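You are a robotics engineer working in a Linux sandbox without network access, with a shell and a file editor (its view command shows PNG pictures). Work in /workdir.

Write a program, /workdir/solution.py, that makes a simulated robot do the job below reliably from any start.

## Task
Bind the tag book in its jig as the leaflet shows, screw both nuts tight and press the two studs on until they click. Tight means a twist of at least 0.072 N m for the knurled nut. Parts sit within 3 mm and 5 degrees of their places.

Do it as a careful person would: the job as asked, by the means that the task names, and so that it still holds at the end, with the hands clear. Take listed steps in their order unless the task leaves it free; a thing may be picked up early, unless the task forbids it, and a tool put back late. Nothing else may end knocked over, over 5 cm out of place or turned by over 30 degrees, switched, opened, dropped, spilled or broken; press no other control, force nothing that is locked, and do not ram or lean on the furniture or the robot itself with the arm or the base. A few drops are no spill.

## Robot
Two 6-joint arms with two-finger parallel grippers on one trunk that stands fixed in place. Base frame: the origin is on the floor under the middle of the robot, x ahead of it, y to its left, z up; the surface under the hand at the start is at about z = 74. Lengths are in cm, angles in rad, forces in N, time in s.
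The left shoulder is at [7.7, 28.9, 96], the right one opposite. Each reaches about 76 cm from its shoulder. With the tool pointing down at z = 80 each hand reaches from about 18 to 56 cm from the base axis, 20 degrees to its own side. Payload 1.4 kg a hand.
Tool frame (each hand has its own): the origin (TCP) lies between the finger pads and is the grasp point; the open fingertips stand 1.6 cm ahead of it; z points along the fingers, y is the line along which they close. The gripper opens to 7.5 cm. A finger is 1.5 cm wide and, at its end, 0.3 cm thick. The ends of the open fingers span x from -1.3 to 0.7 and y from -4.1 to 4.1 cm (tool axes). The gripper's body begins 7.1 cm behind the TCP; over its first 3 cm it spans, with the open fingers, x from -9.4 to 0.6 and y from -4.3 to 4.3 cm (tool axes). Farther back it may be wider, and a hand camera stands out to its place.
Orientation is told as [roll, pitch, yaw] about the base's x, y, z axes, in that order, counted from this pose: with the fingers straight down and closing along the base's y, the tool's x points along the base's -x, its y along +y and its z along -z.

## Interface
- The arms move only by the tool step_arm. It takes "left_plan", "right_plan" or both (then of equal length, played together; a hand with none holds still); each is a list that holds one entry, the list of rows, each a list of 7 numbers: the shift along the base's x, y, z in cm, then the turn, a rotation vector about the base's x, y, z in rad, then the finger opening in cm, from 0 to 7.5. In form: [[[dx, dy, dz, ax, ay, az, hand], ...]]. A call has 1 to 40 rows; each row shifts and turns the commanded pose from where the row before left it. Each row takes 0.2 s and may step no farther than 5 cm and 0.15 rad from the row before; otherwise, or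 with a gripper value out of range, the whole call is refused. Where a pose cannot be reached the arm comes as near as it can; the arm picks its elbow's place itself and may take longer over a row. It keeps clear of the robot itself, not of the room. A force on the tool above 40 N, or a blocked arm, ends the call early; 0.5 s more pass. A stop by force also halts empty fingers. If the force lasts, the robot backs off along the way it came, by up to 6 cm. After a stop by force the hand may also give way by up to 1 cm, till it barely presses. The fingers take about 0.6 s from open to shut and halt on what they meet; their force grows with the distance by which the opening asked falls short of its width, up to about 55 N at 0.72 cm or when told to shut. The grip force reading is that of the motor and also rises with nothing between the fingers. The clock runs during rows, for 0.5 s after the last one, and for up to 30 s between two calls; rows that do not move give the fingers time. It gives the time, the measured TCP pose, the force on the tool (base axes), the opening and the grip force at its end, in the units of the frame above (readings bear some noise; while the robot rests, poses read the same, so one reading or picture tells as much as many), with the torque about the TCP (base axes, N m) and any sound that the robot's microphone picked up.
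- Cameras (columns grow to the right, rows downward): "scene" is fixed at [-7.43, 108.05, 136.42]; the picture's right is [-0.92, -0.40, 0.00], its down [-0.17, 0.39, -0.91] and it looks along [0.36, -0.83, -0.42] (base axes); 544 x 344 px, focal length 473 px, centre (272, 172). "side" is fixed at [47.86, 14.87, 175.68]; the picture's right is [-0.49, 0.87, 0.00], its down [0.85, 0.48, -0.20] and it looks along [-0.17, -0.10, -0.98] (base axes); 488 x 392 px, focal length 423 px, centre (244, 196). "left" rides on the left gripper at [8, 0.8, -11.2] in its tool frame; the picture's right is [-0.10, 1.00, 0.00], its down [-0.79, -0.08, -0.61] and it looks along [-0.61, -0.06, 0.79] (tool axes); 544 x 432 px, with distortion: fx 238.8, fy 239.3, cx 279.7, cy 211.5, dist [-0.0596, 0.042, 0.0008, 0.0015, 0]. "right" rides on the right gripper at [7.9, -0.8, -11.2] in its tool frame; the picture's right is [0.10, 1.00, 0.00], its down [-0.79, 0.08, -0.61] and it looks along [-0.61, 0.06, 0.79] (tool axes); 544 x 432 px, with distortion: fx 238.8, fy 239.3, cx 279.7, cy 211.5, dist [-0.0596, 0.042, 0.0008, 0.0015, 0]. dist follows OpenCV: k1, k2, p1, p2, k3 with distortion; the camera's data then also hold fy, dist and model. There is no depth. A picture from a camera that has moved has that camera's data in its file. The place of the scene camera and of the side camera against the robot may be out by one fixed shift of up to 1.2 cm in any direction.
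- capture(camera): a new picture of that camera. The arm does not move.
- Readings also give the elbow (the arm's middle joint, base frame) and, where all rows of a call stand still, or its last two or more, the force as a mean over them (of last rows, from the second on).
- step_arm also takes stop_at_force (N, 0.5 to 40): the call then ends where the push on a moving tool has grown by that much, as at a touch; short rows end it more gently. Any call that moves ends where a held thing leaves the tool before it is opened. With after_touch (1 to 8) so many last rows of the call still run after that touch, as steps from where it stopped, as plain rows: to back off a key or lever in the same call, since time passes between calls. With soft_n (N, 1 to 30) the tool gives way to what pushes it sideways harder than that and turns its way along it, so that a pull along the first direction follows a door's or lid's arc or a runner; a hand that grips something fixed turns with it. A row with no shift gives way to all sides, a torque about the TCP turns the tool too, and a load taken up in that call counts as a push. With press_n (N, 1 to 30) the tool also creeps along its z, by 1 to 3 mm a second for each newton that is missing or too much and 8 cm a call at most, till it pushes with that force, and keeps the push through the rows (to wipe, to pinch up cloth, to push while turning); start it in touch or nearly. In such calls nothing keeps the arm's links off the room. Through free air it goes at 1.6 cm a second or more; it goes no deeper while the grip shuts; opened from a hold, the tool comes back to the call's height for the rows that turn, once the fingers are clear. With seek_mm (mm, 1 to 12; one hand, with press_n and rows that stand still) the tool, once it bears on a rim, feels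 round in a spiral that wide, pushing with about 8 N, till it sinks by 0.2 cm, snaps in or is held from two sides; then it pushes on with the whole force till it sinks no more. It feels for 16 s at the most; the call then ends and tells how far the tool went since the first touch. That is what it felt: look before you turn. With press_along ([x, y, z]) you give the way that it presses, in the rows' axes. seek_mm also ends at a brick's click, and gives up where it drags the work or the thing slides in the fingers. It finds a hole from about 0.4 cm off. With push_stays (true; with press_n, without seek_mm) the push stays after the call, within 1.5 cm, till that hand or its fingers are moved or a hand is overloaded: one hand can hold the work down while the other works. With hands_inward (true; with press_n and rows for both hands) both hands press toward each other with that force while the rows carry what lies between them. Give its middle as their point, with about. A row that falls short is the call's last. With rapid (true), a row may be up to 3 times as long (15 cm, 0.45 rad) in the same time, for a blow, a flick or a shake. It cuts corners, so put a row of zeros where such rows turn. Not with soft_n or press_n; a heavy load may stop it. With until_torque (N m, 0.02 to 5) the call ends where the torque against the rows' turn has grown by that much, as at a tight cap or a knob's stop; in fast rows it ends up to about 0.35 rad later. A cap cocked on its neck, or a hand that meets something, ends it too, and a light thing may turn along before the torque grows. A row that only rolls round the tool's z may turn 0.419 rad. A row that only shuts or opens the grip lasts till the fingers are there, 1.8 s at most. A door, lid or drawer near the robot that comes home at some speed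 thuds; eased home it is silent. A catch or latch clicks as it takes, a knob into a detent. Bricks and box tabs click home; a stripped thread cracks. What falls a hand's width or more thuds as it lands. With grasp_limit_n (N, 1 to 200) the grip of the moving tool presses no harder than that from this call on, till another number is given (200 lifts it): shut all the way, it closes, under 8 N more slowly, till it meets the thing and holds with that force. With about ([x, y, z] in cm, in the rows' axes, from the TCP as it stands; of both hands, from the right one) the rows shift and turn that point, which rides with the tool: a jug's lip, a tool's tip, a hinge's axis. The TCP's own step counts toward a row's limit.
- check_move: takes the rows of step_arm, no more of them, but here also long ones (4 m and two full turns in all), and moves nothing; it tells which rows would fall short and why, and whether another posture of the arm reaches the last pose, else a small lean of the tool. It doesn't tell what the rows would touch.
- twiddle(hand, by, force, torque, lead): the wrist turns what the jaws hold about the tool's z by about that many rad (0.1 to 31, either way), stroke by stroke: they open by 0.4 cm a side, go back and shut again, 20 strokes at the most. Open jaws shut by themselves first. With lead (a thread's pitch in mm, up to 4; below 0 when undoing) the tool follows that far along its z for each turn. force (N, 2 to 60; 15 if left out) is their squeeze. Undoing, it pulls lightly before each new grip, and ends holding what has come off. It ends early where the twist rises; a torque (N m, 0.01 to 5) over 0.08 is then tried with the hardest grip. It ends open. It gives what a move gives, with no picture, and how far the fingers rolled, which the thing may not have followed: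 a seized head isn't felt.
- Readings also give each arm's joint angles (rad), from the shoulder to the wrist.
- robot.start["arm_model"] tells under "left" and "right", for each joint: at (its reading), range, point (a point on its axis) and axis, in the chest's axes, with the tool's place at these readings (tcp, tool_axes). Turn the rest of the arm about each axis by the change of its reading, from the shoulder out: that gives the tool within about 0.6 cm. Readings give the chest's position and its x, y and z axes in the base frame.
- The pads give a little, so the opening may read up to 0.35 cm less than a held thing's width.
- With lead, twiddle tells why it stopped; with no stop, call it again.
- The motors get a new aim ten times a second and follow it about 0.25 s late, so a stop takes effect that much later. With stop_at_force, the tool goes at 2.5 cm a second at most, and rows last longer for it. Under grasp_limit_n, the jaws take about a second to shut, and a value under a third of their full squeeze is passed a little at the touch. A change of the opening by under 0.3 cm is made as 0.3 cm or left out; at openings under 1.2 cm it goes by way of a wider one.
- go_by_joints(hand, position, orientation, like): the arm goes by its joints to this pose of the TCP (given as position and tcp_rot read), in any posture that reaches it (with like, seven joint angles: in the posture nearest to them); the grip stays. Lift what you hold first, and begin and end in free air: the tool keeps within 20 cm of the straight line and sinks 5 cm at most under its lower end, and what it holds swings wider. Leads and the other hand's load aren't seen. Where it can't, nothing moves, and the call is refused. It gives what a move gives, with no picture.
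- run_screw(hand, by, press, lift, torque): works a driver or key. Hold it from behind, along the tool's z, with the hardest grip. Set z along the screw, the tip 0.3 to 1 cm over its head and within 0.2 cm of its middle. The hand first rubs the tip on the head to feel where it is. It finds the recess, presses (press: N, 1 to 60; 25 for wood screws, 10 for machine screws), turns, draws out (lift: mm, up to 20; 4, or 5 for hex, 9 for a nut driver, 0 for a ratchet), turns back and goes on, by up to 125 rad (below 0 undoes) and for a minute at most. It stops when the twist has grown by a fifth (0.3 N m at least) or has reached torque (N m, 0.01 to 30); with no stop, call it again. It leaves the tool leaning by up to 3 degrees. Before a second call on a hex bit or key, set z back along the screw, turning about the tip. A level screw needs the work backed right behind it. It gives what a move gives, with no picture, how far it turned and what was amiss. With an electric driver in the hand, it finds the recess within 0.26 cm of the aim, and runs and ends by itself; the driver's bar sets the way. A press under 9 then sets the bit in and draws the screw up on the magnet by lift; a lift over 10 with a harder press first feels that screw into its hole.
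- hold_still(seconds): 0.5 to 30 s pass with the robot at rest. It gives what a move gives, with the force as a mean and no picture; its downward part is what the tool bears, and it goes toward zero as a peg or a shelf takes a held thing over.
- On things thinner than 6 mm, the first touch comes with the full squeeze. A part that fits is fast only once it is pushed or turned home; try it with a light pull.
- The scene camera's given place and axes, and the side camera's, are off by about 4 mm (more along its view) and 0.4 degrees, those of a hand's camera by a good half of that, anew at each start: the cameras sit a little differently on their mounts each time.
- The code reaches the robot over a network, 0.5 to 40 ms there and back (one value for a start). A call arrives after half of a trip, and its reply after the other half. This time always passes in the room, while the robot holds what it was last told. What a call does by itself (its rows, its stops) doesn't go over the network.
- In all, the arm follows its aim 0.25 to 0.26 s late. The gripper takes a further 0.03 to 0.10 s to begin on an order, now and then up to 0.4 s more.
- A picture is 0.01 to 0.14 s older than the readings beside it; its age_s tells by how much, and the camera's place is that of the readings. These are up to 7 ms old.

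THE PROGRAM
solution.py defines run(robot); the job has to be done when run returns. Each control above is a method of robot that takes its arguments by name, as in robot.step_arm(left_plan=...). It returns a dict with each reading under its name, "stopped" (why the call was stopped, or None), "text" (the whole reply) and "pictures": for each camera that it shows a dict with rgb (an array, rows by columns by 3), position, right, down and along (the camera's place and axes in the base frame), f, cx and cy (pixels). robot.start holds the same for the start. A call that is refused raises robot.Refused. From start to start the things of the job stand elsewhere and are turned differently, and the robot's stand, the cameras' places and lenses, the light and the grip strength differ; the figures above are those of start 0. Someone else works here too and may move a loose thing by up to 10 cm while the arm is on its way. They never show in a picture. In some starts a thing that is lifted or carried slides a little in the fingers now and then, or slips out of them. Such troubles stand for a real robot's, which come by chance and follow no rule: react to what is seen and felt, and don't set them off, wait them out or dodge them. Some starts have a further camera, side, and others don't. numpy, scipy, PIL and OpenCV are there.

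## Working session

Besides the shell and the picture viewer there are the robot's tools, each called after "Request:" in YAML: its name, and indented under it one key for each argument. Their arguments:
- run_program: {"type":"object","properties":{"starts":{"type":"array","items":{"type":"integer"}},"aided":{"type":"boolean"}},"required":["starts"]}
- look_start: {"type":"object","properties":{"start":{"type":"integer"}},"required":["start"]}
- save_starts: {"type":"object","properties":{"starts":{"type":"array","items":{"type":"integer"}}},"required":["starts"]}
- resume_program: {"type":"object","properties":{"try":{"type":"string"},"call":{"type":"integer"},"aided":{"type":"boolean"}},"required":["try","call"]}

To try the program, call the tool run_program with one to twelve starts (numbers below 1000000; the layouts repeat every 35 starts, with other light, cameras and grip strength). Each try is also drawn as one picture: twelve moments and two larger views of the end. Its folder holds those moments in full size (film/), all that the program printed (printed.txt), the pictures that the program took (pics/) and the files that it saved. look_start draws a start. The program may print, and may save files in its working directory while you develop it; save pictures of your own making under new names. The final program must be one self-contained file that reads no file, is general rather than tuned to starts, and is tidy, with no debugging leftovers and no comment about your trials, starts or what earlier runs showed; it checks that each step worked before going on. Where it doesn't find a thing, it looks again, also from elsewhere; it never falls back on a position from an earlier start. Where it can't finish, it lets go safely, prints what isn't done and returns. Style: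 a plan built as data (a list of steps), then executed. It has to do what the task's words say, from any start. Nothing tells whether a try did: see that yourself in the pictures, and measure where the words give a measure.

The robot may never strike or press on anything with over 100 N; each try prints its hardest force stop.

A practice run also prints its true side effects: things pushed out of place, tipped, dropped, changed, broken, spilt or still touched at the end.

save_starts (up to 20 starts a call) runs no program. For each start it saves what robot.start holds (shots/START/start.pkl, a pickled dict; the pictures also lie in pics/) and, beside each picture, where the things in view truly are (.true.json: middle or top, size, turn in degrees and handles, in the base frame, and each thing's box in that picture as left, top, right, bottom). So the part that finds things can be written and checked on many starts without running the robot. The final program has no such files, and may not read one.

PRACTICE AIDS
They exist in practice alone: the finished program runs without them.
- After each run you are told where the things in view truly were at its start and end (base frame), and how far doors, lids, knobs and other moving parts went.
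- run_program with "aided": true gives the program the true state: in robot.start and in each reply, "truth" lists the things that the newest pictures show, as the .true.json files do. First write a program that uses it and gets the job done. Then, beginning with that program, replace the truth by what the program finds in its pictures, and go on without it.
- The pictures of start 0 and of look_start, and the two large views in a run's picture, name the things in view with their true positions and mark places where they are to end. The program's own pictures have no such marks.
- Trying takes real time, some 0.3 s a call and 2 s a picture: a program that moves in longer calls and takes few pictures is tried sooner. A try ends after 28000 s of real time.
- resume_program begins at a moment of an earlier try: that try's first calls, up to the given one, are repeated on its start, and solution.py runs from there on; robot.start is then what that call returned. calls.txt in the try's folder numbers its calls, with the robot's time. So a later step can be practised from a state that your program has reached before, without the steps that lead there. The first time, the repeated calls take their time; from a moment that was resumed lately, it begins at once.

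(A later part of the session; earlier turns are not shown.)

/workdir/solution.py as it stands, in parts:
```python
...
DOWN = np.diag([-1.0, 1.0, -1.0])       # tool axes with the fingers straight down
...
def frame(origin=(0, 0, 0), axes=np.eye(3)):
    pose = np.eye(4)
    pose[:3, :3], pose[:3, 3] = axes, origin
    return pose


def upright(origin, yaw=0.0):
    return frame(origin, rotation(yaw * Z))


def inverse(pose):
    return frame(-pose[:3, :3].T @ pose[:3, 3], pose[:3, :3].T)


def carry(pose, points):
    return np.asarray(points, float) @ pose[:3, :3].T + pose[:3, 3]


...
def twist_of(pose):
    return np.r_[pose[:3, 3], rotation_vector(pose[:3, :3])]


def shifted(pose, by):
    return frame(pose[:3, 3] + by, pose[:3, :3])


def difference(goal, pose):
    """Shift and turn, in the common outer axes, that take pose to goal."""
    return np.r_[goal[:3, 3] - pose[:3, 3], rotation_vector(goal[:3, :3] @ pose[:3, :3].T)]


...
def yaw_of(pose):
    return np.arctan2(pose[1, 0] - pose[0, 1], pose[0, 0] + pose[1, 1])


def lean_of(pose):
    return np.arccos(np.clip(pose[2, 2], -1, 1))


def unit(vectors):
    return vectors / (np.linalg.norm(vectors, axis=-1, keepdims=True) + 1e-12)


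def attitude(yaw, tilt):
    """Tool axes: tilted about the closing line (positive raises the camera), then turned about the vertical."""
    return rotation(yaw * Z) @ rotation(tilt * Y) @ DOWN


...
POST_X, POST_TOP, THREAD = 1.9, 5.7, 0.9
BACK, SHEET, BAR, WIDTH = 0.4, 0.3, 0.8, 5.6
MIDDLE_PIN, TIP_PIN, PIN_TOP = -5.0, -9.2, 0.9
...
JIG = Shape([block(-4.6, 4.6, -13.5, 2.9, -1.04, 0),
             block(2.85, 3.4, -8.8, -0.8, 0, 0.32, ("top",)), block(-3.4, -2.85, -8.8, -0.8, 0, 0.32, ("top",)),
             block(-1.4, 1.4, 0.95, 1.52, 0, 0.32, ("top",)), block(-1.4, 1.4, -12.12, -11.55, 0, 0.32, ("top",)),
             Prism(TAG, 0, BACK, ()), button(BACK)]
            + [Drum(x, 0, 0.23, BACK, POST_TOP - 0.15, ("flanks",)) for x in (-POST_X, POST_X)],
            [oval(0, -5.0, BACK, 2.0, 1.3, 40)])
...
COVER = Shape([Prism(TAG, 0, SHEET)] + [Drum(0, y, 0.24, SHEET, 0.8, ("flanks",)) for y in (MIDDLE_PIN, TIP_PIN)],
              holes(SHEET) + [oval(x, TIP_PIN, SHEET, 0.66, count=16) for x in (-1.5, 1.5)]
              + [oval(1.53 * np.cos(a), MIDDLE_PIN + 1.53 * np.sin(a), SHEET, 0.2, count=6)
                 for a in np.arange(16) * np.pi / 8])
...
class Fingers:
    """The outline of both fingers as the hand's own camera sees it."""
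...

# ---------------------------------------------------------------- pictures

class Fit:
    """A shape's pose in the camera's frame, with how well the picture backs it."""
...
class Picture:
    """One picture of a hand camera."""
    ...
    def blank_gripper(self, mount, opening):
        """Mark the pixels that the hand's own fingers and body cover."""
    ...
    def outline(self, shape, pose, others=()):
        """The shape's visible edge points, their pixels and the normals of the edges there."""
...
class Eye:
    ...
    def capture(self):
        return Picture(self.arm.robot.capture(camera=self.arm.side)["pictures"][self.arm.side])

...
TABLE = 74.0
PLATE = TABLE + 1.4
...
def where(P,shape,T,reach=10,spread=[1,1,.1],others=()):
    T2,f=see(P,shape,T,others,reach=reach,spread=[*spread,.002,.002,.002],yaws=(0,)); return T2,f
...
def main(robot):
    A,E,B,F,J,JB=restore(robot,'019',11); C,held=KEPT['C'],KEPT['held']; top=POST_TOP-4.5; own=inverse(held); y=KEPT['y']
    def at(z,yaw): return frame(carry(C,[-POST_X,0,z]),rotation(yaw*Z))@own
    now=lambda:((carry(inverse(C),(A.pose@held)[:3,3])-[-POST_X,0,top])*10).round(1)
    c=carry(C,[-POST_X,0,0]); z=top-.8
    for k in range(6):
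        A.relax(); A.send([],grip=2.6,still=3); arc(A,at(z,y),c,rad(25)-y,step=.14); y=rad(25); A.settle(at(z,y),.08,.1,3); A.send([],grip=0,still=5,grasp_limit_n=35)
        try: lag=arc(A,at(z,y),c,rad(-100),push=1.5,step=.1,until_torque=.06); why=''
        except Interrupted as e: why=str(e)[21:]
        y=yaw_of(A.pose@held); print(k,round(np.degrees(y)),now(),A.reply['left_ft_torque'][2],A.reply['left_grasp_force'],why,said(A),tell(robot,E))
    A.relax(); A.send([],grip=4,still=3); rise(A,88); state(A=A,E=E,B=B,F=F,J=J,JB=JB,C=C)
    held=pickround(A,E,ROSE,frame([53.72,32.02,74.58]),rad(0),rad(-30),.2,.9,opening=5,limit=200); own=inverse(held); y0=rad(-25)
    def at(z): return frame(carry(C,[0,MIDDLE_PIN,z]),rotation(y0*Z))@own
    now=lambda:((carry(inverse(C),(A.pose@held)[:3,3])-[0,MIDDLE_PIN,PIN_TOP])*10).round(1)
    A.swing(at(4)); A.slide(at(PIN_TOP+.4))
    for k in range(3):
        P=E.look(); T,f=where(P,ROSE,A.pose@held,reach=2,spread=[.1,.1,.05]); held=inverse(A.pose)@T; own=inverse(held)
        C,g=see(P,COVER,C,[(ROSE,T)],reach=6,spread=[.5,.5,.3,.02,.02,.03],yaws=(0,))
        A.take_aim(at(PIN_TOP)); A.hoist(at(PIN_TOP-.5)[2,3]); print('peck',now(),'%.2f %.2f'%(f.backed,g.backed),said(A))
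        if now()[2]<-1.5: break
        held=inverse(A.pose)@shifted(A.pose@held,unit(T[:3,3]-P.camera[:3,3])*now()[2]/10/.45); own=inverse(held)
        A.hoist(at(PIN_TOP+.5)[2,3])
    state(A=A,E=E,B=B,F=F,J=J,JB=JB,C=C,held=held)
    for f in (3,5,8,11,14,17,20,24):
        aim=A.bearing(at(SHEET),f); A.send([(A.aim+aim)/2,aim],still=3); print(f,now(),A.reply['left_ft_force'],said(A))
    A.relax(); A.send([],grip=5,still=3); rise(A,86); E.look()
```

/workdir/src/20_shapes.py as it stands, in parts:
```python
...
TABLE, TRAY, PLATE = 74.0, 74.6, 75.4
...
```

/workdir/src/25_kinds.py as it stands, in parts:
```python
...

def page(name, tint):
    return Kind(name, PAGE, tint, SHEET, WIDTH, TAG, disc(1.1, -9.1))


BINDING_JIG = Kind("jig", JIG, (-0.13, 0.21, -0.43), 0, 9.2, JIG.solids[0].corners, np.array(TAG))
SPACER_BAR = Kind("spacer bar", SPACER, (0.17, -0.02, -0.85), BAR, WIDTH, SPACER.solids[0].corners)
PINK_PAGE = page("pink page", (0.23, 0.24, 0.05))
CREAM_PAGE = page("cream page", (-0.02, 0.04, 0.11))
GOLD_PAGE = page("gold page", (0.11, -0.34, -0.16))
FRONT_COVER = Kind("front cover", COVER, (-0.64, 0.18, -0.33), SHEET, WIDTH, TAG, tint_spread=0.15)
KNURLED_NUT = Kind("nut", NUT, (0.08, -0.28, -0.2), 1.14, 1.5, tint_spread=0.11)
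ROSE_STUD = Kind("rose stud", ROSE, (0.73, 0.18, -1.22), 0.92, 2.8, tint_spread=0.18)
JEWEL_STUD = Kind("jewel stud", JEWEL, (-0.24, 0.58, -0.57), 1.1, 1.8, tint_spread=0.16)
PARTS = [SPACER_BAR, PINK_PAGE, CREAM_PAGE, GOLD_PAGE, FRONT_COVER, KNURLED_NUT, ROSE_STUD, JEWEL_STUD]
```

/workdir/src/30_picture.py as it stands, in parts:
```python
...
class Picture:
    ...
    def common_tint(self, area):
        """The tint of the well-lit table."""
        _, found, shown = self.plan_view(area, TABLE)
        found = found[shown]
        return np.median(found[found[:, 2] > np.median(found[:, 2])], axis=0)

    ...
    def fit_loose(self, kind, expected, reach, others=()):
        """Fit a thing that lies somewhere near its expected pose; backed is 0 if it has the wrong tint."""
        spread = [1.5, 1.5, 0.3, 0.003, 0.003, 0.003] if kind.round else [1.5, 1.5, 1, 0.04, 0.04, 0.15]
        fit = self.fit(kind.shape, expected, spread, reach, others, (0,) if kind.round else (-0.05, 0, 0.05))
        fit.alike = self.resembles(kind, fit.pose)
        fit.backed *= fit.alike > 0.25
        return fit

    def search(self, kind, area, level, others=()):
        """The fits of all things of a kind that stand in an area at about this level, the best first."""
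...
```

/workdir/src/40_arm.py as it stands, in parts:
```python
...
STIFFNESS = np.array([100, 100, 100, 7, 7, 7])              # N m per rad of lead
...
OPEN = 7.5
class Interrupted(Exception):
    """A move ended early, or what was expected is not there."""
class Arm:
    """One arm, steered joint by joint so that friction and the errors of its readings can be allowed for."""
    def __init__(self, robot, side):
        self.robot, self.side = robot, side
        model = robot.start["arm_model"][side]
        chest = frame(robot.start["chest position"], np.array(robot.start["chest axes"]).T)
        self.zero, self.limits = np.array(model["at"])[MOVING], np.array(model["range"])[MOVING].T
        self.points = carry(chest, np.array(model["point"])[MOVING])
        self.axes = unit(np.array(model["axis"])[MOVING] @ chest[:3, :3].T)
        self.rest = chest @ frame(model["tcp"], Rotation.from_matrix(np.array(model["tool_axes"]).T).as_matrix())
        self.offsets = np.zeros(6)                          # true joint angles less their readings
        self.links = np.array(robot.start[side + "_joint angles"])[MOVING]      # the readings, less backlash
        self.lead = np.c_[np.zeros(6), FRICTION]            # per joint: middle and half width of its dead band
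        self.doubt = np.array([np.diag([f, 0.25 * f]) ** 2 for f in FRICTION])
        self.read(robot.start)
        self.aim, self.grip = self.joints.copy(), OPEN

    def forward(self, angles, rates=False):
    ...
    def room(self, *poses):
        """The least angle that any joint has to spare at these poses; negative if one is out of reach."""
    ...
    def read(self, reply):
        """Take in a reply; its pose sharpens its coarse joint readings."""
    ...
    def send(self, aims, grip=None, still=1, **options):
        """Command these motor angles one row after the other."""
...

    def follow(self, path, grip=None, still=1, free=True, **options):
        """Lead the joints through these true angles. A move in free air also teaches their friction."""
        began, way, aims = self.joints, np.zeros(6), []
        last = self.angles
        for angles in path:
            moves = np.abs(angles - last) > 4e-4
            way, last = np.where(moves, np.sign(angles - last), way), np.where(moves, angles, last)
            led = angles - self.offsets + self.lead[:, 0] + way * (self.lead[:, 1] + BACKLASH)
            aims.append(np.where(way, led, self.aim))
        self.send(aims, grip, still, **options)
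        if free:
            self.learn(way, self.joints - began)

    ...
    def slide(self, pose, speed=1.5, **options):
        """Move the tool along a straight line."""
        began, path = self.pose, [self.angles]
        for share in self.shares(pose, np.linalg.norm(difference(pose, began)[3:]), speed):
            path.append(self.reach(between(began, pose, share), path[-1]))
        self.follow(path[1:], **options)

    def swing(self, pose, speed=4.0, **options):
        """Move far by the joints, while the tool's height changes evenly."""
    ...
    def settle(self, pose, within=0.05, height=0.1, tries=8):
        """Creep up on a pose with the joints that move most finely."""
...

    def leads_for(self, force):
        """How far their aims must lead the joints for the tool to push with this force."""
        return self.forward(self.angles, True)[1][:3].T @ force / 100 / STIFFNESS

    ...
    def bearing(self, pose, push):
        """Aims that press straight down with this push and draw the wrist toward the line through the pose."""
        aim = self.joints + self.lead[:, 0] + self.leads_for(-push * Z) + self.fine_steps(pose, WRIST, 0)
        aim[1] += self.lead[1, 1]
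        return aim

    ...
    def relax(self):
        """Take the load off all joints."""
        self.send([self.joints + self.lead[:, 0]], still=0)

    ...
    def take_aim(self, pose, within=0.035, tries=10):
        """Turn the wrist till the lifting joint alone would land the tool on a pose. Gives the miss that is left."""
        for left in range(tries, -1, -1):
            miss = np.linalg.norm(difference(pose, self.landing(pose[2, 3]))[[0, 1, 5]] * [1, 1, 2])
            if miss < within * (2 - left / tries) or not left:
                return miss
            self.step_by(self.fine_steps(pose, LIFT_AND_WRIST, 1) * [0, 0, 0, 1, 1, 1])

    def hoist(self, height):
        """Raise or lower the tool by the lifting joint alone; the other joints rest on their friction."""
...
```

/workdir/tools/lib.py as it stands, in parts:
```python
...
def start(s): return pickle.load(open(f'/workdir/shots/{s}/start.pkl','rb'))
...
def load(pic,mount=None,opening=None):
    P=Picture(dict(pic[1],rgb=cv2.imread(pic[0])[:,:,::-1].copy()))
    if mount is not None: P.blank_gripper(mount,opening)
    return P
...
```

```bash
cd /workdir && cat > src/45_grasps.py <<'E'


# ---------------------------------------------------------------- grasps
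# A grasp is the tool's pose in the frame of the part.

PAD = np.array([(x, 0, z) for x in np.arange(-2.5, 0.65, 0.1) for z in np.arange(-0.45, 1.6, 0.1)
                if x > -0.5 - 0.85 * (1.55 - z)])
HULL = np.array([(x, y, z) for x, z in ((9.8, -9.8), (11.3, -11.8)) for y in (-3, 0, 3)]           # the camera
                + [(x, y, -7.1) for x in (-9.4, -4.5, 0.6) for y in (-4.3, 0, 4.3)])                # the body


def pinch(kind, yaw, tilt, along=0.0):
    """The grasp that centres the pads on a part, this far along it. The angles are in degrees."""
    axes = attitude(np.radians(yaw), np.radians(tilt))
    pad = PAD @ axes.T
    lift = (-0.2 if kind.height == SHEET else 0.25) - pad[:, 2].min()
    middle = pad[pad[:, 2] + lift < kind.height].mean(0)
    return frame([-middle[0], along - middle[1], lift], axes)


def fitting_grasps(kind):
    """The grasps in which a part can go into the book, the best first."""
    if kind.round:
        return [pinch(kind, 0, tilt) for tilt in range(-15, -50, -5)]
    return [pinch(kind, 90 * np.sign(tilt), tilt) for tilt in (-20, -25, -30, 20, 25, 30, -35, -40, 35, -45)]


def carrying_grasps(kind):
    """The grasps in which a part can be moved from one place on the table to another."""
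    tilts = (-20, -25, -15, -30, -10, -35, -40, 0, 10, 20)
    if kind.round:
        return [pinch(kind, 0, tilt) for tilt in tilts]
    return [pinch(kind, yaw, tilt, kind.middle[1]) for tilt in tilts for yaw in (90, -90)]


def fingertip(pose):
    """The height of the fingers' lowest point."""
    return carry(pose, PAD)[:, 2].min()
E
cat > src/50_hand.py <<'E'


# ---------------------------------------------------------------- hands

TRAVEL = PLATE + 10                     # the tool's least height on its way from place to place
FIRM = 200                              # no limit on the squeeze
SURE, POSSIBLE = 0.7, 0.45              # shares of an outline that a picture must back


class Hand(Arm):
    """An arm with its camera, whose true place on the hand comes from where it sees the fingers."""

    def __init__(self, robot, side):
        super().__init__(robot, side)
        data = robot.start["pictures"][side]
        axes = Rotation.from_matrix(np.transpose([data["right"], data["down"], data["along"]])).as_matrix()
        drawn = inverse(frame(data["position"], axes)) @ self.pose
        self.mount = inverse(Picture(data).fit(Fingers(self.opening), drawn, [0.25] * 3 + [0.004] * 3, 12).pose)
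        self.outward = 1 if side == "left" else -1
        self.jig = self.table_tint = None
        self.load = self.held = None                        # the kind in the fingers and its pose in the tool's frame

    def look(self):
        picture = Picture(self.robot.capture(camera=self.side)["pictures"][self.side], self.pose @ self.mount)
        picture.blank_gripper(self.mount, self.opening)
        picture.table_tint = self.table_tint
        return picture

    # ---- getting about

    def rise(self, height=TRAVEL):
        if self.pose[2, 3] < height - 1:
            self.slide(shifted(self.pose, (height - self.pose[2, 3]) * Z), speed=2.5)

    def travel(self, pose, **options):
        """Go up, across and down to a pose."""
        self.rise()
        self.swing(shifted(pose, max(0, TRAVEL - pose[2, 3]) * Z), **options)
        if pose[2, 3] < TRAVEL:
            self.slide(pose)

    def stand_at(self, position, yaw, tilt):
        """Go to a viewpoint, or to the nearest one in reach."""
        pose = frame(position, attitude(np.radians(yaw), np.radians(tilt)))
        ring = self.points[0] + 35 * unit((pose[:3, 3] - self.points[0]) * [1, 1, 0])
        for share in np.arange(0, 1, 0.05):
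            nearer = shifted(pose, share * (ring - pose[:3, 3]) * [1, 1, 0])
            if self.room(nearer) > 0:
                return self.travel(nearer, grip=OPEN)
        raise Interrupted(f"the {self.side} arm has no viewpoint near {np.round(position)}")

    def park(self):
        position = [28, 42, 95] if self.side == "left" else [30, -32, 95]
        if np.linalg.norm(self.pose[:3, 3] - position) > 4:
            self.travel(frame(position, DOWN))

    def can_work(self, *poses):
        """Whether the tool reaches these poses from above, with camera and body clear of trays, book and leaflet."""
        x, y, z = np.vstack([carry(inverse(self.jig) @ pose, HULL) for pose in poses]).T
        over_book = (np.abs(x) < 4.5) & (y > -13) & (y < 2.5)
        clear = (z > np.where(over_book, POST_TOP + 1, 0.7)) & (x < 12 + 0.3 * z)
        return clear.all() and self.room(*poses, shifted(poses[-1], (TRAVEL - poses[-1][2, 3]) * Z)) > 0

    def facing(self, position):
        """The upright pose at a position that is turned the way the arm reaches there."""
        return upright(position, np.arctan2(*(position - self.points[0])[1::-1]))

    def workable(self, kind, pose, grasp):
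        """The pose, or one in which the part looks the same, that the grasp can be used at; else None."""
        if kind.round:
            twins = [self.facing(pose[:3, 3]) @ upright((0, 0, 0), turn) for turn in np.radians([0, -25, 25, -50, 50])]
        else:
            twins = [pose @ upright((0, 0, 0), turn) for turn in ((0, np.pi) if kind is SPACER_BAR else (0,))]
        return next((twin for twin in twins if self.can_work(twin @ grasp)), None)

    # ---- finding the jig

    def find_jig(self):
        """Find the jig, and the errors of the joint readings from how it looks from three sides."""
        for x, y in ((40, 2), (48, 8), (34, -6), (44, 14)):
            self.stand_at([x, y * self.outward, 102], 0, -10)
            picture = self.look()
            self.table_tint = picture.table_tint = picture.common_tint((28, 64, -48, 48))
            found = [fit for fit in picture.search(BINDING_JIG, (25, 75, -35, 35), PLATE) if fit.backed > SURE]
            if found and self.calibrate(max(found, key=lambda fit: fit.count), picture):
                return
        raise Interrupted(f"the {self.side} camera does not find the jig")

    def calibrate(self, fit, picture):
        views = [(self.links, inverse(picture.camera) @ fit.pose, fit.information)]
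        self.jig = upright(fit.pose[:3, 3], yaw_of(fit.pose))
        self.adjust(views)
        for yaw, tilt, offset in ((0, -20, [-1, 2, 13]), (-45, -25, [-2, 3, 12]), (-85, -30, [-2, 5, 12])):
            self.stand_at(carry(self.jig, BINDING_JIG.middle) + offset * np.array([1, self.outward, 1]),
                          yaw * self.outward, tilt)
            picture = self.look()
            fit = picture.fit(JIG, self.jig, [2, 2, 2, 0.08, 0.08, 0.08], 24, turns=(-0.04, 0, 0.04))
            if fit.backed > SURE:
                views.append((self.links, inverse(picture.camera) @ fit.pose, fit.information))
                misfit = self.adjust(views)
        return len(views) > 2 and misfit < 2

    def adjust(self, views):
        """Find the joints' offsets and the level jig's pose that best explain the views. Gives the misfit."""
        floor = np.diag([0.05, 0.05, 0.05, 0.003, 0.003, 0.003]) ** 2
        whiten = [np.linalg.cholesky(np.linalg.inv(np.linalg.inv(information + np.eye(6)) + floor)).T
                  for _, _, information in views]

        def misfit(values):
            jig = upright(values[6:9], values[9])
            seen = [weights @ twist_of(inverse(self.forward(links + values[:6]) @ self.mount @ pose) @ jig)
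                    for weights, (links, pose, _) in zip(whiten, views)]
            return np.r_[np.ravel(seen), values[:6] / [0.006, 0.01, 0.01, 0.04, 0.04, 0.04], (values[8] - PLATE) / 0.2]

        best = least_squares(misfit, np.r_[self.offsets, self.jig[:3, 3], yaw_of(self.jig)], loss="soft_l1", f_scale=2)
        self.offsets, self.jig = best.x[:6], upright(best.x[6:9], best.x[9])
        return np.sqrt(np.mean(best.fun ** 2))

    # ---- taking and leaving parts

    def approach(self, kind, pose, grasp, others):
        """Hover over a part and look at it closely. Gives its pose, or that of one like it near by, or None."""
        self.travel(shifted(pose @ grasp, 3 * Z), grip=min(OPEN, kind.width + 1.9))
        picture = self.look()
        fit = picture.fit_loose(kind, pose, 16, others)
        if fit.backed < SURE:
            x, y = carry(pose, kind.middle)[:2]
            fit = max([fit] + picture.search(kind, (x - 16, x + 16, y - 16, y + 16), pose[2, 3], others),
                      key=lambda fit: fit.backed)
        if fit.backed < (POSSIBLE if kind.round else SURE):
            return None
        if kind.round:
            return upright(fit.pose[:3, 3], yaw_of(pose))
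        return fit.pose if lean_of(fit.pose) > 0.08 else upright(fit.pose[:3, 3], yaw_of(fit.pose))

    def touch_down(self, expected):
        """Lower the open fingers till their tips meet what a part stands on. Gives its height."""
        for depth in (0.5, 1.0, 1.5):
            self.hoist(self.pose[2, 3] - fingertip(self.pose) + expected - depth)
            if fingertip(self.pose) > expected - depth + 0.3:
                break
        floor = fingertip(self.pose)
        self.relax()
        return floor

    def close_on(self, kind, pose, grasp, others=()):
        """Bring the open fingers from just above a part to its sides and take hold of it."""
        height = 0.07 if kind.round else 0.25 if kind.height == SHEET else 0.15
        spread = [0.3, 0.3, 0.02, 0.002, 0.002, 0.002] if kind.round else [0.3, 0.3, 0.3, 0.01, 0.01, 0.03]
        for _ in range(3):
            self.settle(pose @ grasp, 0.1, height, 4)
            fit = self.look().fit(kind.shape, pose, spread, 8, others)
            if fit.backed < POSSIBLE:
                raise Interrupted(f"the {kind.name} is not between the fingers")
            pose = fit.pose
            miss = difference(pose @ grasp, self.pose)
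            if np.linalg.norm(miss[:2]) < 0.2 and abs(miss[2]) < height + 0.07:
                break
        self.load, self.held = kind, inverse(self.pose) @ pose
        self.held[1, 3] = 0
        self.send([], grip=0, still=5, grasp_limit_n=FIRM)
        self.check_grip()

    def pick(self, kind, pose, grasp, others):
        above = shifted(pose @ grasp, 0.8 * Z)
        self.slide(above)
        self.settle(above, 0.1, 0.3, 4)
        if kind.round:
            floor, sight = self.touch_down(pose[2, 3]), pose[:3, 3] - (above @ self.mount)[:3, 3]
            pose = shifted(pose, sight * (floor - pose[2, 3]) / sight[2])
        else:
            self.slide(pose @ grasp, speed=0.5, free=False)
        self.close_on(kind, pose, grasp, others)
        self.rise()
        self.check_load(self.look())

    def check_grip(self):
        if abs(self.opening - self.load.width + 0.1) > 0.4:
            raise Interrupted(f"the {self.load.name} is not held as it should be")

    def check_load(self, picture):
        """See where the part sits in the fingers now."""
        self.check_grip()
        kind, expected = self.load, self.pose @ self.held
        if kind.round:
            tries = [([0.15, 0.15, 0.02, 0.002, 0.002, 0.002], 3), ([0.5, 0.5, 0.3, 0.1, 0.1, 0.002], 12)]
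        else:
            tries = [([0.15, 0.15, 0.15, 0.04, 0.02, 0.02], 5), ([0.2, 0.6, 0.6, 0.2, 0.03, 0.03], 16)]
        fit = Fit(expected)
        for spread, reach in tries:
            if fit.backed < SURE:
                again = picture.fit(kind.shape, expected, spread, reach)
                fit = again if again.backed > 1.15 * fit.backed else fit
        if fit.backed < POSSIBLE:
            raise Interrupted(f"the {kind.name} has shifted in the fingers")
        self.held = inverse(self.pose) @ fit.pose

    def let_go(self):
        """Open the fingers where they are, and draw them up."""
        self.relax()
        self.send([], grip=min(OPEN, (self.load.width if self.load else self.opening) + 1.4), still=4)
        self.load = None
        self.rise()

    def put(self, pose):
        """Lay the part down at a pose. Gives where it then lies."""
        goal = pose @ inverse(self.held)
        goal = shifted(goal, max(0, pose[2, 3] - fingertip(goal)) * Z)
        self.travel(shifted(goal, Z))
        self.slide(shifted(goal, -0.2 * Z), speed=0.4, free=False)
        self.let_go()
        return pose

    # ---- fitting a part over a post or pin

    def peck(self, goal, depth, rubs, first=0):
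        """Lower the tool through a pose, rubbing if it is held up there. Tells whether it got this much deeper."""
        self.take_aim(goal)
        self.hoist(goal[2, 3] - depth - 0.25)
        for count in range(rubs):
            if self.pose[2, 3] < goal[2, 3] - depth:
                break
            self.rub(shifted(goal, -depth * Z), np.pi / 4 + 1.18 * (first + count), 1.5 + 0.1 * count, 1 + 0.08 * count)
        return self.pose[2, 3] < goal[2, 3] - depth

    def turn(self, pose, centre, angle, push=0.0, **options):
        """Turn the tool from a pose about the upright line through a centre, bearing down. Gives the new pose."""
        count = int(abs(angle) / 0.09) + 2
        poses = [frame(centre) @ upright((0, 0, 0), share * angle) @ frame(-centre) @ pose
                 for share in (1 - np.cos(np.linspace(0, np.pi, count + 1)[1:])) / 2]
        path = [self.angles]
        for passed in poses:
            path.append(self.reach(passed, path[-1]))
        self.follow(path[1:], free=False, push=push, **options)
        return poses[-1]
E
python3 - <<'E'
s=open('/workdir/src/40_arm.py').read()
s=s.replace('''    def follow(self, path, grip=None, still=1, free=True, **options):''','''    def follow(self, path, grip=None, still=1, free=True, push=0.0, **options):''')
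s=s.replace('''            aims.append(np.where(way, led, self.aim))
''','''            aims.append(np.where(way, led + (self.leads_for(-push * Z, angles) if push else 0), self.aim))
''')
s=s.replace('''    def leads_for(self, force):
        """How far their aims must lead the joints for the tool to push with this force."""
        return self.forward(self.angles, True)[1][:3].T @ force / 100 / STIFFNESS''','''    def leads_for(self, force, angles=None):
        """How far their aims must lead the joints for the tool to push with this force."""
        return self.forward(self.angles if angles is None else angles, True)[1][:3].T @ force / 100 / STIFFNESS''')
open('/workdir/src/40_arm.py','w').write(s)
E
cat > src/60_job.py <<'E'


# ---------------------------------------------------------------- the job

CLOSED = BACK + 4 * BAR + 3 * SHEET     # the height of the front cover's underside
NUT_SQUEEZE = 33                        # N; the pads slip round the nut once it is well tight


def search_offsets():
    """Where to try a fit, counted from where the pictures put it."""
    rings = [(radius * np.cos(angle), radius * np.sin(angle), 0)
             for radius, count in ((0.11, 4), (0.2, 6)) for angle in np.pi / 2 + 2 * np.pi * np.arange(count) / count]
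    return [np.array(offset, float) for offset in [(0, 0, 0)] * 3 + rings]


class Job:
    """The left hand builds the book. The right one passes it the parts that it cannot reach, by way of the table."""

    def __init__(self, robot):
        self.worker, self.helper = Hand(robot, "left"), Hand(robot, "right")
        self.loose = []                 # (kind, fit) of the parts that were seen lying about
        self.bound = []                 # (kind, pose in the jig's frame) of the parts in the book
        self.surveys = 0

    def use(self, hand):
        (self.helper if hand is self.worker else self.worker).park()
        return hand

    def book(self, hand):
        """The shapes of the book so far, with their poses."""
        return [(kind.shape, hand.jig @ pose) for kind, pose in self.bound]

    def get_ready(self):
        for hand in (self.helper, self.worker):
            self.use(hand).find_jig()
            self.survey(hand, [(-12, 26), (-2, 26)])

    # ---- finding parts

    def survey(self, hand, viewpoints):
        """Note the loose parts seen from viewpoints that are counted from the jig, toward the hand's own side."""
        x, y = carry(hand.jig, BINDING_JIG.middle)[:2]
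        for ahead, aside in viewpoints:
            self.use(hand).stand_at([x + ahead, y + aside * hand.outward, 96], 0, -10)
            picture, across = hand.look(), hand.pose[1, 3]
            for kind in PARTS:
                level = PLATE if kind.height == SHEET else TRAY
                for fit in picture.search(kind, (x - 24, x + 12, across - 28, across + 28), level):
                    self.remember(kind, fit)

    def remember(self, kind, fit):
        """Note a part, unless one that was seen better, or one in the book, explains the sight."""
        in_book = any(other is kind and np.linalg.norm((self.worker.jig @ pose - fit.pose)[:2, 3]) < 2.5
                      for other, pose in self.bound)
        rivals = [seen for seen in self.loose if overlap(kind, fit.pose, seen[0], seen[1].pose)]
        if fit.backed > POSSIBLE and not in_book and all(fit.backed > rival.backed for _, rival in rivals):
            self.loose = [seen for seen in self.loose if seen not in rivals] + [(kind, fit)]

    def whereabouts(self, kind):
        """Take the best sighting of a kind from the notes; looks round again if there is none."""
        for attempt in range(3):
            sightings = [seen for seen in self.loose if seen[0] is kind]
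            if sightings:
                best = max(sightings, key=lambda seen: seen[1].backed)
                self.loose.remove(best)
                return best[1].pose
            self.loose, self.surveys = [], self.surveys + 1
            shift = 3 * (self.surveys % 3 - 1)
            self.survey(self.helper, [(shift - 12, 26), (shift - 2, 20)])
            self.survey(self.worker, [(shift - 12, 0), (shift - 2, 0), (shift - 2, 22), (shift - 12, 28)])
        raise Interrupted(f"no {kind.name} is to be seen")

    # ---- fetching parts

    def handover(self, hand, kind, grasp):
        """The pose on the free table before the jig at which a grasp can lay a part down, or None."""
        spot = hand.jig @ frame([-12, -2 if kind.height == SHEET else -5, TABLE - PLATE])
        return hand.workable(kind, spot, grasp)

    def plan_fetch(self, kind, pose, grasps):
        """The hand, the part's pose and the grasp to take it with, and where to lay it down if it must be."""
        near = carry(inverse(self.worker.jig) @ pose, kind.middle)[1] > -15
        for grasp in grasps if near else ():
            twin = self.worker.workable(kind, pose, grasp)
            if twin is not None:
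                return self.worker, twin, grasp, None
        for hand in (self.worker, self.helper) if near else (self.helper, self.worker):
            for grasp in carrying_grasps(kind):
                twin, spot = hand.workable(kind, pose, grasp), self.handover(hand, kind, grasp)
                if twin is not None and spot is not None:
                    return hand, twin, grasp, spot
        raise Interrupted(f"the {kind.name} lies out of reach")

    def fetch(self, kind, grasps):
        """Get a part of this kind into the worker's fingers, in one of these grasps."""
        if not grasps:
            raise Interrupted(f"the place for the {kind.name} is out of reach")
        for _ in range(10):
            hand, pose, grasp, spot = self.plan_fetch(kind, self.whereabouts(kind), grasps)
            found = self.use(hand).approach(kind, pose, grasp, self.book(hand))
            if found is None:
                continue
            if np.linalg.norm(difference(found, pose) * [1, 1, 1, 8, 8, 8]) > 2.5:
                self.remember(kind, Fit(found, backed=2))
                continue
            hand.pick(kind, found, grasp, self.book(hand))
            if spot is None:
                return
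            self.remember(kind, Fit(hand.put(spot), backed=2))
        raise Interrupted(f"the {kind.name} could not be picked up")

    # ---- building

    def line_up(self, base, pose, others):
        """Look at the part in the fingers and at a shape under it. Gives that shape's pose."""
        hand = self.worker
        picture = hand.look()
        hand.check_load(picture)
        others = others + [(hand.load.shape, hand.pose @ hand.held)]
        fit = picture.fit(base, pose, [0.5, 0.5, 0.5, 0.02, 0.02, 0.02], 8, others)
        if fit.backed < POSSIBLE:
            raise Interrupted("the book is not where it was")
        return fit.pose

    def set_on(self, base, pose, others, place, depth, rubs):
        """Fit the held part over what stands up from a shape; place is its pose there as it first touches.
        Gives the shape's pose as last seen."""
        hand = self.worker
        hand.travel(shifted(pose @ place @ inverse(hand.held), 0.5 * Z))
        for count, offset in enumerate(search_offsets()):
            for _ in range(3):
                pose = self.line_up(base, pose, others)
                goal = pose @ frame(offset) @ place @ inverse(hand.held)
                miss = difference(shifted(goal, 0.5 * Z), hand.pose)
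                if np.linalg.norm(miss * [1, 1, 1, 0, 0, 4]) < 0.35:
                    break
                hand.slide(shifted(goal, 0.5 * Z))
            if hand.peck(goal, depth, rubs, count * rubs):
                return pose
            if hand.load.round:
                hand.correct_height(hand.pose[2, 3] - goal[2, 3])
            hand.hoist(goal[2, 3] + 0.6)
        raise Interrupted(f"the {hand.load.name} does not go on")

    def thread(self, kind):
        """Thread a page or bar onto the posts and lay it on the stack."""
        hand, seat = self.worker, BACK + sum(other.height for other, _ in self.bound)
        heights = (seat, POST_TOP + 1)
        self.fetch(kind, [grasp for grasp in fitting_grasps(kind)
                          if hand.can_work(*(hand.jig @ frame(z * Z) @ grasp for z in heights))])
        turned = upright(POST_TOP * Z, np.pi)
        place = frame(POST_TOP * Z)
        if kind is SPACER_BAR and not hand.can_work(hand.jig @ place @ inverse(hand.held)):
            place = turned
        hand.jig = self.set_on(JIG, hand.jig, self.book(hand), place, 0.25, 4)
        tool = place @ inverse(hand.held)
        if not hand.peck(hand.jig @ shifted(tool, -THREAD * Z), 0.2 if kind is FRONT_COVER else 0.25, 14):
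            raise Interrupted(f"the {kind.name} sticks on the posts")
        if kind is not FRONT_COVER:
            hand.slide(hand.jig @ shifted(tool, (seat + 0.3 - POST_TOP) * Z), speed=0.6, free=False)
        hand.let_go()
        self.confirm(kind, frame(seat * Z))

    def confirm(self, kind, pose):
        """Look whether a part sits at its pose in the jig's frame, and count it to the book if so."""
        hand = self.worker
        picture = hand.look()
        jig = picture.fit(JIG, hand.jig, [0.5, 0.5, 0.5, 0.02, 0.02, 0.02], 8,
                          self.book(hand) + [(kind.shape, hand.jig @ pose)])
        spread = [0.15, 0.15, 0.4, 0.002, 0.002, 0.002] if kind.round else [0.2, 0.2, 0.4, 0.03, 0.03, 0.03]
        fit = picture.fit(kind.shape, jig.pose @ pose, spread, 3)
        astray = twist_of(inverse(jig.pose @ pose) @ fit.pose)
        note("confirm", name=kind.name, astray=astray, backed=(jig.backed, fit.backed))
        if min(jig.backed, fit.backed) < POSSIBLE or np.abs(astray * [1, 1, 1, 5, 5, 5]).max() > 0.35:
            raise Interrupted(f"the {kind.name} does not sit where it should")
        self.bound.append((kind, pose))

    def sweep(self, position, grasp):
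        """The least and greatest yaw of a nut at this position between which a grasp can turn it."""
        hand = self.worker
        middle, ends = yaw_of(hand.facing(position)), []
        for way in (-1, 1):
            turns = middle + way * np.radians(np.arange(0, 91, 10))
            fits = [hand.can_work(upright(position, turn) @ grasp) for turn in turns] + [False]
            ends.append(turns[max(fits.index(False) - 1, 0)])
        return ends

    def screw(self, x):
        """Set a nut on the post at x and screw it down tight."""
        hand, seat = self.worker, frame([x, 0, CLOSED + SHEET])
        position = (hand.jig @ seat)[:3, 3]
        spans = [(np.ptp(self.sweep(position, grasp)), grasp) for grasp in fitting_grasps(KNURLED_NUT)]
        self.fetch(KNURLED_NUT, [grasp for span, grasp in sorted(spans, key=lambda span: -min(span[0], 2.0))
                                 if span > 0.8])
        least, greatest = self.sweep(position, inverse(hand.held))
        cover = hand.jig @ frame(CLOSED * Z)
        yaw = (least + 3 * greatest) / 4
        cover = self.set_on(COVER, cover, self.trimmings(), upright([x, 0, POST_TOP - CLOSED], yaw - yaw_of(cover)),
                            0.2, 0)
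        self.tighten(carry(cover, [x, 0, SHEET]), least, greatest)
        hand.let_go()
        self.confirm(KNURLED_NUT, seat)

    def trimmings(self):
        """The shapes on the front cover, with their poses."""
        return [(kind.shape, self.worker.jig @ pose) for kind, pose in self.bound if kind.round]

    def tighten(self, centre, least, greatest):
        """Turn the nut down stroke by stroke. Each begins with a short, firm turn that tells the nut's twist."""
        hand, grasp = self.worker, inverse(self.worker.held)
        nut, twists, turned = hand.pose @ hand.held, [], 0.0
        yaw = yaw_of(nut)
        hand.turn(upright(centre + (nut[2, 3] - centre[2] - 0.1) * Z, yaw) @ grasp, centre, least - yaw, push=2)
        for stroke in range(60):
            hand.relax()
            hand.send([], grip=2.7, still=3)
            tool = hand.turn(upright(centre + 0.15 * Z, least) @ grasp, centre, greatest - least)
            hand.settle(tool, 0.08, 0.1, 3)
            hand.send([], grip=0, still=4, grasp_limit_n=FIRM)
            hand.check_grip()
            tool = hand.turn(tool, centre, -0.14, push=1.5, still=2)
            twists.append(hand.reply["left_ft_torque"][2])
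            note("probe", twist=twists[-1], turned=turned, lag=hand.aim - hand.joints, truth=peek(hand))
            if turned > 8.5 * 2 * np.pi:
                return
            hand.turn(tool, centre, least + 0.14 - greatest, push=1.5, grasp_limit_n=NUT_SQUEEZE)
            turned += greatest - least

    def press(self, kind, y):
        """Set a stud on the pin at y and press it till it clicks."""
        hand, seat = self.worker, frame([0, y, CLOSED + SHEET])
        self.fetch(kind, [grasp for grasp in fitting_grasps(kind)
                          if hand.workable(kind, hand.jig @ seat, grasp) is not None])
        cover = hand.jig @ frame(CLOSED * Z)
        yaw = yaw_of(hand.workable(kind, hand.jig @ seat, inverse(hand.held))) - yaw_of(cover)
        cover = self.set_on(COVER, cover, self.trimmings(), upright([0, y, PIN_TOP], yaw), 0.2, 0)
        goal = cover @ upright([0, y, SHEET], yaw) @ inverse(hand.held)
        for push in (4, 8, 12, 16, 20, 24, 28, 32):
            aim = hand.bearing(goal, push)
            hand.send([(hand.aim + aim) / 2, aim], still=3)
            if hand.reply.get("heard"):
                break
        note("press", push=push, heard=hand.reply.get("heard"))
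        hand.let_go()
        self.confirm(kind, seat)


PLAN = [
    ("find the jig and the parts", Job.get_ready),
    ("thread the first spacer bar", Job.thread, SPACER_BAR),
    ("thread the pink page", Job.thread, PINK_PAGE),
    ("thread the second spacer bar", Job.thread, SPACER_BAR),
    ("thread the cream page", Job.thread, CREAM_PAGE),
    ("thread the third spacer bar", Job.thread, SPACER_BAR),
    ("thread the gold page", Job.thread, GOLD_PAGE),
    ("thread the fourth spacer bar", Job.thread, SPACER_BAR),
    ("thread the front cover", Job.thread, FRONT_COVER),
    ("screw the far nut tight", Job.screw, POST_X),
    ("screw the near nut tight", Job.screw, -POST_X),
    ("press on the rose stud", Job.press, ROSE_STUD, MIDDLE_PIN),
    ("press on the jewel stud", Job.press, JEWEL_STUD, TIP_PIN),
]
E
python3 - <<'E'
s=open('/workdir/src/25_kinds.py').read()
s=s.replace('''def page(name, tint):''','''def overlap(kind, pose, other, its_pose):
    """Whether the middle of either of two things lies within the other's outline."""
    pairs = ((kind, inverse(pose) @ its_pose, other), (other, inverse(its_pose) @ pose, kind))
    return any(cv2.pointPolygonTest(first.outline.astype(np.float32), carry(relative, second.middle)[:2].tolist(),
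                                    True) > -0.6 for first, relative, second in pairs)


def page(name, tint):''')
open('/workdir/src/25_kinds.py','w').write(s)
s=open('/workdir/src/50_hand.py').read()
s=s.replace('''    def turn(self, pose, centre''','''    def correct_height(self, excess):
        """A round part has touched this much too soon: it sits that much lower along the camera's line of sight."""
        part = self.pose @ self.held
        sight = part[:3, 3] - (self.pose @ self.mount)[:3, 3]
        self.held = inverse(self.pose) @ shifted(part, -np.clip(excess + 0.05, -0.15, 0.15) * sight / sight[2])

    def turn(self, pose, centre''')
open('/workdir/src/50_hand.py','w').write(s)
E
cat > exp/dev.py <<'E'


# ---------------------------------------------------------------- dev only
import pickle, traceback, io, glob, time
np.set_printoptions(linewidth=200, suppress=True, precision=2)
LOG = []; TAP = [None]
def note(kind_, **data): LOG.append(dict(kind=kind_, n=TAP[0].n, **data))
def named(x): return next((k for k, v in globals().items() if v is x and k.isupper()), None)
class Tap:
    def __init__(s, robot): s.robot, s.start, s.Refused, s.n = robot, robot.start, robot.Refused, 0; TAP[0] = s
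    def __getattr__(s, name):
        f = getattr(s.robot, name)
        def call(**kw):
            r = f(**kw); s.n += 1
            note('call', name=name, kw=kw, r={k: v for k, v in r.items() if k not in ('pictures', 'text')},
                 cams={c: {k: v for k, v in p.items() if k != 'rgb'} for c, p in r.get('pictures', {}).items()})
            return r
        return call
def peek(hand):
    if 'truth' not in hand.robot.start: return None
    return [(t['name'], t['centre'], t['yaw']) for t in hand.robot.capture(camera=hand.side).get('truth', []) if t['name'] == 'back cover' or (t['name'] == 'knurled nut' and t['centre'][2] > 78)]
_look, _fit, _loose, _peck, _adjust = Hand.look, Picture.fit, Picture.fit_loose, Hand.peck, Hand.adjust
def look(self):
    P = _look(self); P.n, P.mount, P.opening = self.robot.n, self.mount, self.opening
    note('look', side=self.side, camera=P.camera, mount=self.mount, opening=self.opening, tint=self.table_tint, by=traceback.extract_stack()[-2].name); return P
def fit(self, shape, expected, spread, reach, others=(), turns=(0,)):
    f = _fit(self, shape, expected, spread, reach, others, turns)
    if hasattr(self, 'n'):
        b = inverse(self.camera)
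        note('fit', shape=named(shape), pose=b @ f.pose, guess=b @ expected, backed=f.backed, count=f.count, others=[(named(s), b @ p) for s, p in others], mount=self.mount, opening=self.opening, camera=self.camera, by=[fr.name for fr in traceback.extract_stack()[-5:-1] if fr.name[0] != '<' and fr.name != 'loose'][-2:]); LOG[-1]['n'] = self.n
    return f
def loose(self, kind, *a):
    f = _loose(self, kind, *a); LOG[-1].update(what=kind.name, alike=f.alike); return f
def peck(self, goal, depth, rubs, first=0):
    n = self.robot.n; ok = _peck(self, goal, depth, rubs, first)
    note('peck', what=self.load.name, ok=ok, calls=self.robot.n - n, miss=difference(self.pose, goal), rubs=sum(e['kind'] == 'rub' and e['n'] > n for e in LOG[-80:]), most=rubs); return ok
_rub = Arm.rub
def rub(self, *a): z = self.pose[2, 3]; _rub(self, *a); note('rub', z=z, goal=a[0][2, 3])
def adjust(self, views): r = _adjust(self, views); note('adjust', side=self.side, misfit=r, offsets=self.offsets, jig=self.jig); return r
Hand.look, Picture.fit, Picture.fit_loose, Hand.peck, Hand.adjust, Arm.rub = look, fit, loose, peck, adjust, rub
def freeze(job):
    class P(pickle.Pickler):
        def persistent_id(s, o): return 'robot' if o is TAP[0] else named(o) if isinstance(o, Kind) else None
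        def reducer_override(s, o):
            if isinstance(o, (Job, Hand, Fit)): return (dict, ([('cls', type(o).__name__)] + [(k, v) for k, v in o.__dict__.items() if k != 'reply'],))
            return NotImplemented
    b = io.BytesIO(); P(b).dump(job); return b.getvalue()
def thaw(blob):
    class U(pickle.Unpickler):
        def persistent_load(s, i): return TAP[0] if i == 'robot' else globals()[i]
    def build(o):
        if isinstance(o, dict) and 'cls' in o:
            x = object.__new__(globals()[o['cls']]); x.__dict__.update({k: build(v) for k, v in o.items() if k != 'cls'}); return x
        return type(o)(map(build, o)) if isinstance(o, (list, tuple)) else o
    return build(U(io.BytesIO(blob)).load())
RESUME = None; UNTIL = 99
def main(robot):
    first = 0
    if RESUME:
        first = RESUME[1]; job = thaw([e for e in pickle.load(open(glob.glob('/workdir/runs/%s*/log.pkl' % RESUME[0])[0], 'rb')) if e['kind'] == 'step' and e['index'] == first][0]['state'])
    else: job = Job(robot)
    for k, (text, action, *args) in list(enumerate(PLAN))[first:UNTIL]:
        note('step', index=k, text=text, state=freeze(job)); action(job, *args)
    note('step', index=k + 1, text='end', state=freeze(job)); print('done', robot.n)
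def run(robot):
    tap = Tap(robot); t = time.time()
    note('start', r={k: v for k, v in robot.start.items() if k != 'pictures'})
    try: main(tap)
    except Exception: note('error', text=traceback.format_exc()); print([e['text'] for e in LOG if e['kind'] == 'step'][-1:], tap.n, traceback.format_exc()[-300:])
    finally: print('%d s' % (time.time() - t)); pickle.dump(LOG, open('log.pkl', 'wb'))
E
cat > build.sh <<'E'
#!/bin/bash
# usage: build.sh [python lines]  -> dev build
cd /workdir; (cat src/[0-6]*.py exp/dev.py; for l in "$@"; do echo "$l"; done) > solution.py; python3 -m py_compile solution.py && wc -l solution.py
E
./build.sh; python3 -m pyflakes solution.py 2>/dev/null | head
```

```text
1366 solution.py
```

```bash
cd /workdir && python3 - <<'E'
s=open('/workdir/src/60_job.py').read()
s=s.replace('''        turned = upright(POST_TOP * Z, np.pi)
        place = frame(POST_TOP * Z)
        if kind is SPACER_BAR and not hand.can_work(hand.jig @ place @ inverse(hand.held)):
            place = turned
''','''        place = frame(POST_TOP * Z)
''')
open('/workdir/src/60_job.py','w').write(s)
E
./build.sh
```

```text
1363 solution.py
```

Request:
run_program:
  starts: [0,3]
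  aided: true

```text
start 0: the program ran to its end; ended at 257 s after 149 calls; force stops 1, the hardest at 40 N; side effects: none; picture: runs/022_start0/film.png
truly, at the start (base frame, cm): spacer bar middle [46.1, 40.1, 75.0], turned -91.0 degrees; pink page middle [46.8, 28.9, 76.0], turned -87.0 degrees; spacer bar middle [34.5, -25.5, 75.0], turned -105.0 degrees; cream page middle [37.2, -14.6, 76.0], turned -104.0 degrees; spacer bar middle [36.9, 39.6, 75.0], turned -85.0 degrees; gold page middle [37.6, 28.4, 76.0], turned -87.0 degrees; spacer bar middle [43.4, -27.7, 75.0], turned -99.0 degrees; teal front cover middle [46.1, -16.8, 75.9], turned -104.0 degrees; knurled nut middle [52.9, 26.3, 75.3], turned -87.0 degrees; knurled nut middle [52.6, -15.4, 75.3], turned -104.0 degrees; red rose stud middle [53.2, 32.9, 75.6], turned -87.0 degrees; blue jewel stud middle [51.6, -21.8, 75.3], turned -104.0 degrees; back cover middle [47.0, 6.0, 78.2], turned -90.0 degrees; binding jig middle [47.0, 6.0, 74.8], turned -90.0 degrees; cover tray middle [42.2, -20.0, 74.7], turned -104.0 degrees; page tray middle [43.5, 32.7, 74.7], turned -87.0 degrees
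truly, at the end (base frame, cm): spacer bar middle [47.0, 11.3, 76.2], turned -90.0 degrees; pink page middle [47.1, 6.0, 77.1], turned -89.0 degrees; spacer bar middle [34.5, -25.5, 75.0], turned -105.0 degrees; cream page middle [35.4, 3.7, 74.6], turned -90.0 degrees; spacer bar middle [46.9, 11.3, 77.3], turned -90.0 degrees; gold page middle [37.6, 28.4, 76.0], turned -87.0 degrees; spacer bar middle [43.4, -27.7, 75.0], turned -99.0 degrees; teal front cover middle [46.1, -16.8, 75.9], turned -104.0 degrees; knurled nut middle [52.9, 26.3, 75.3], turned -87.0 degrees; knurled nut middle [52.6, -15.4, 75.3], turned -104.0 degrees; red rose stud middle [53.2, 32.8, 75.6], turned -87.0 degrees; blue jewel stud middle [51.6, -21.8, 75.3], turned -104.0 degrees; back cover middle [47.0, 6.0, 78.2], turned -90.0 degrees; binding jig middle [47.0, 6.0, 74.8], turned -90.0 degrees; page tray middle [43.5, 32.7, 74.7], turned -87.0 degrees; cover tray middle [42.2, -20.0, 74.7], turned -104.0 degrees
['thread the cream page'] 149 e 613, in send
    raise Interrupted(f"the {self.side} arm stopped: {self.reply['stopped']}")
<run_path>.Interrupted: the left arm stopped: stopped in row 1 (left hand): the force on the tool passed its limit at 40 N (the readings are from after the stop); the commanded pose is now the measured one

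351 s

start 3: the program ran to its end; ended at 438 s after 284 calls; force stops 0; side effects: none; picture: runs/022_start3/film.png
truly, at the start (base frame, cm): spacer bar middle [56.1, 32.2, 75.0], turned -88.0 degrees; pink page middle [57.3, 21.0, 76.0], turned -84.0 degrees; spacer bar middle [46.8, -39.7, 75.0], turned -91.0 degrees; cream page middle [46.8, -28.5, 76.0], turned -90.0 degrees; spacer bar middle [47.0, 31.2, 75.0], turned -82.0 degrees; gold page middle [48.2, 20.0, 76.0], turned -84.0 degrees; spacer bar middle [56.0, -39.7, 75.0], turned -85.0 degrees; teal front cover middle [56.0, -28.5, 75.9], turned -90.0 degrees; knurled nut middle [63.6, 18.7, 75.3], turned -84.0 degrees; knurled nut middle [62.0, -25.5, 75.3], turned -90.0 degrees; red rose stud middle [63.6, 25.2, 75.6], turned -84.0 degrees; blue jewel stud middle [62.5, -32.0, 75.3], turned -90.0 degrees; cover tray middle [53.0, -32.5, 74.7], turned -90.0 degrees; page tray middle [53.9, 24.7, 74.7], turned -84.0 degrees; back cover middle [57.0, -4.0, 78.2], turned -90.0 degrees; binding jig middle [57.0, -4.0, 74.8], turned -90.0 degrees
truly, at the end (base frame, cm): spacer bar middle [45.0, -3.7, 74.4], turned 90.0 degrees; pink page middle [56.9, -4.0, 77.1], turned -90.0 degrees; spacer bar middle [46.8, -39.7, 75.0], turned -91.0 degrees; cream page middle [46.8, -28.5, 76.0], turned -90.0 degrees; spacer bar middle [57.0, 1.3, 76.2], turned -89.0 degrees; gold page middle [48.2, 20.0, 76.0], turned -84.0 degrees; spacer bar middle [56.0, -39.7, 75.0], turned -85.0 degrees; teal front cover middle [56.0, -28.5, 75.9], turned -90.0 degrees; knurled nut middle [63.6, 18.7, 75.3], turned -84.0 degrees; knurled nut middle [62.0, -25.5, 75.3], turned -90.0 degrees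; red rose stud middle [63.6, 25.2, 75.6], turned -84.0 degrees; blue jewel stud middle [62.5, -32.0, 75.3], turned -90.0 degrees; back cover middle [57.0, -4.0, 78.2], turned -90.0 degrees; binding jig middle [57.0, -4.0, 74.8], turned -90.0 degrees; page tray middle [53.9, 24.7, 74.7], turned -84.0 degrees; cover tray middle [53.0, -32.5, 74.7], turned -90.0 degrees
['thread the second spacer bar'] 284 (z * Z) @ grasp for z in heights))])
                      ^^^^^^^^^^^^^^^^^^^^^^^^^^^^^^^^^^^^^^^^^^^^^^^^^^^^^^^^^^^^^^^^^^^^^^^
  File "solution.py", line 1144, in fetch
    raise Interrupted(f"the {kind.name} could not be picked up")
<run_path>.Interrupted: the spacer bar could not be picked up

579 s
```

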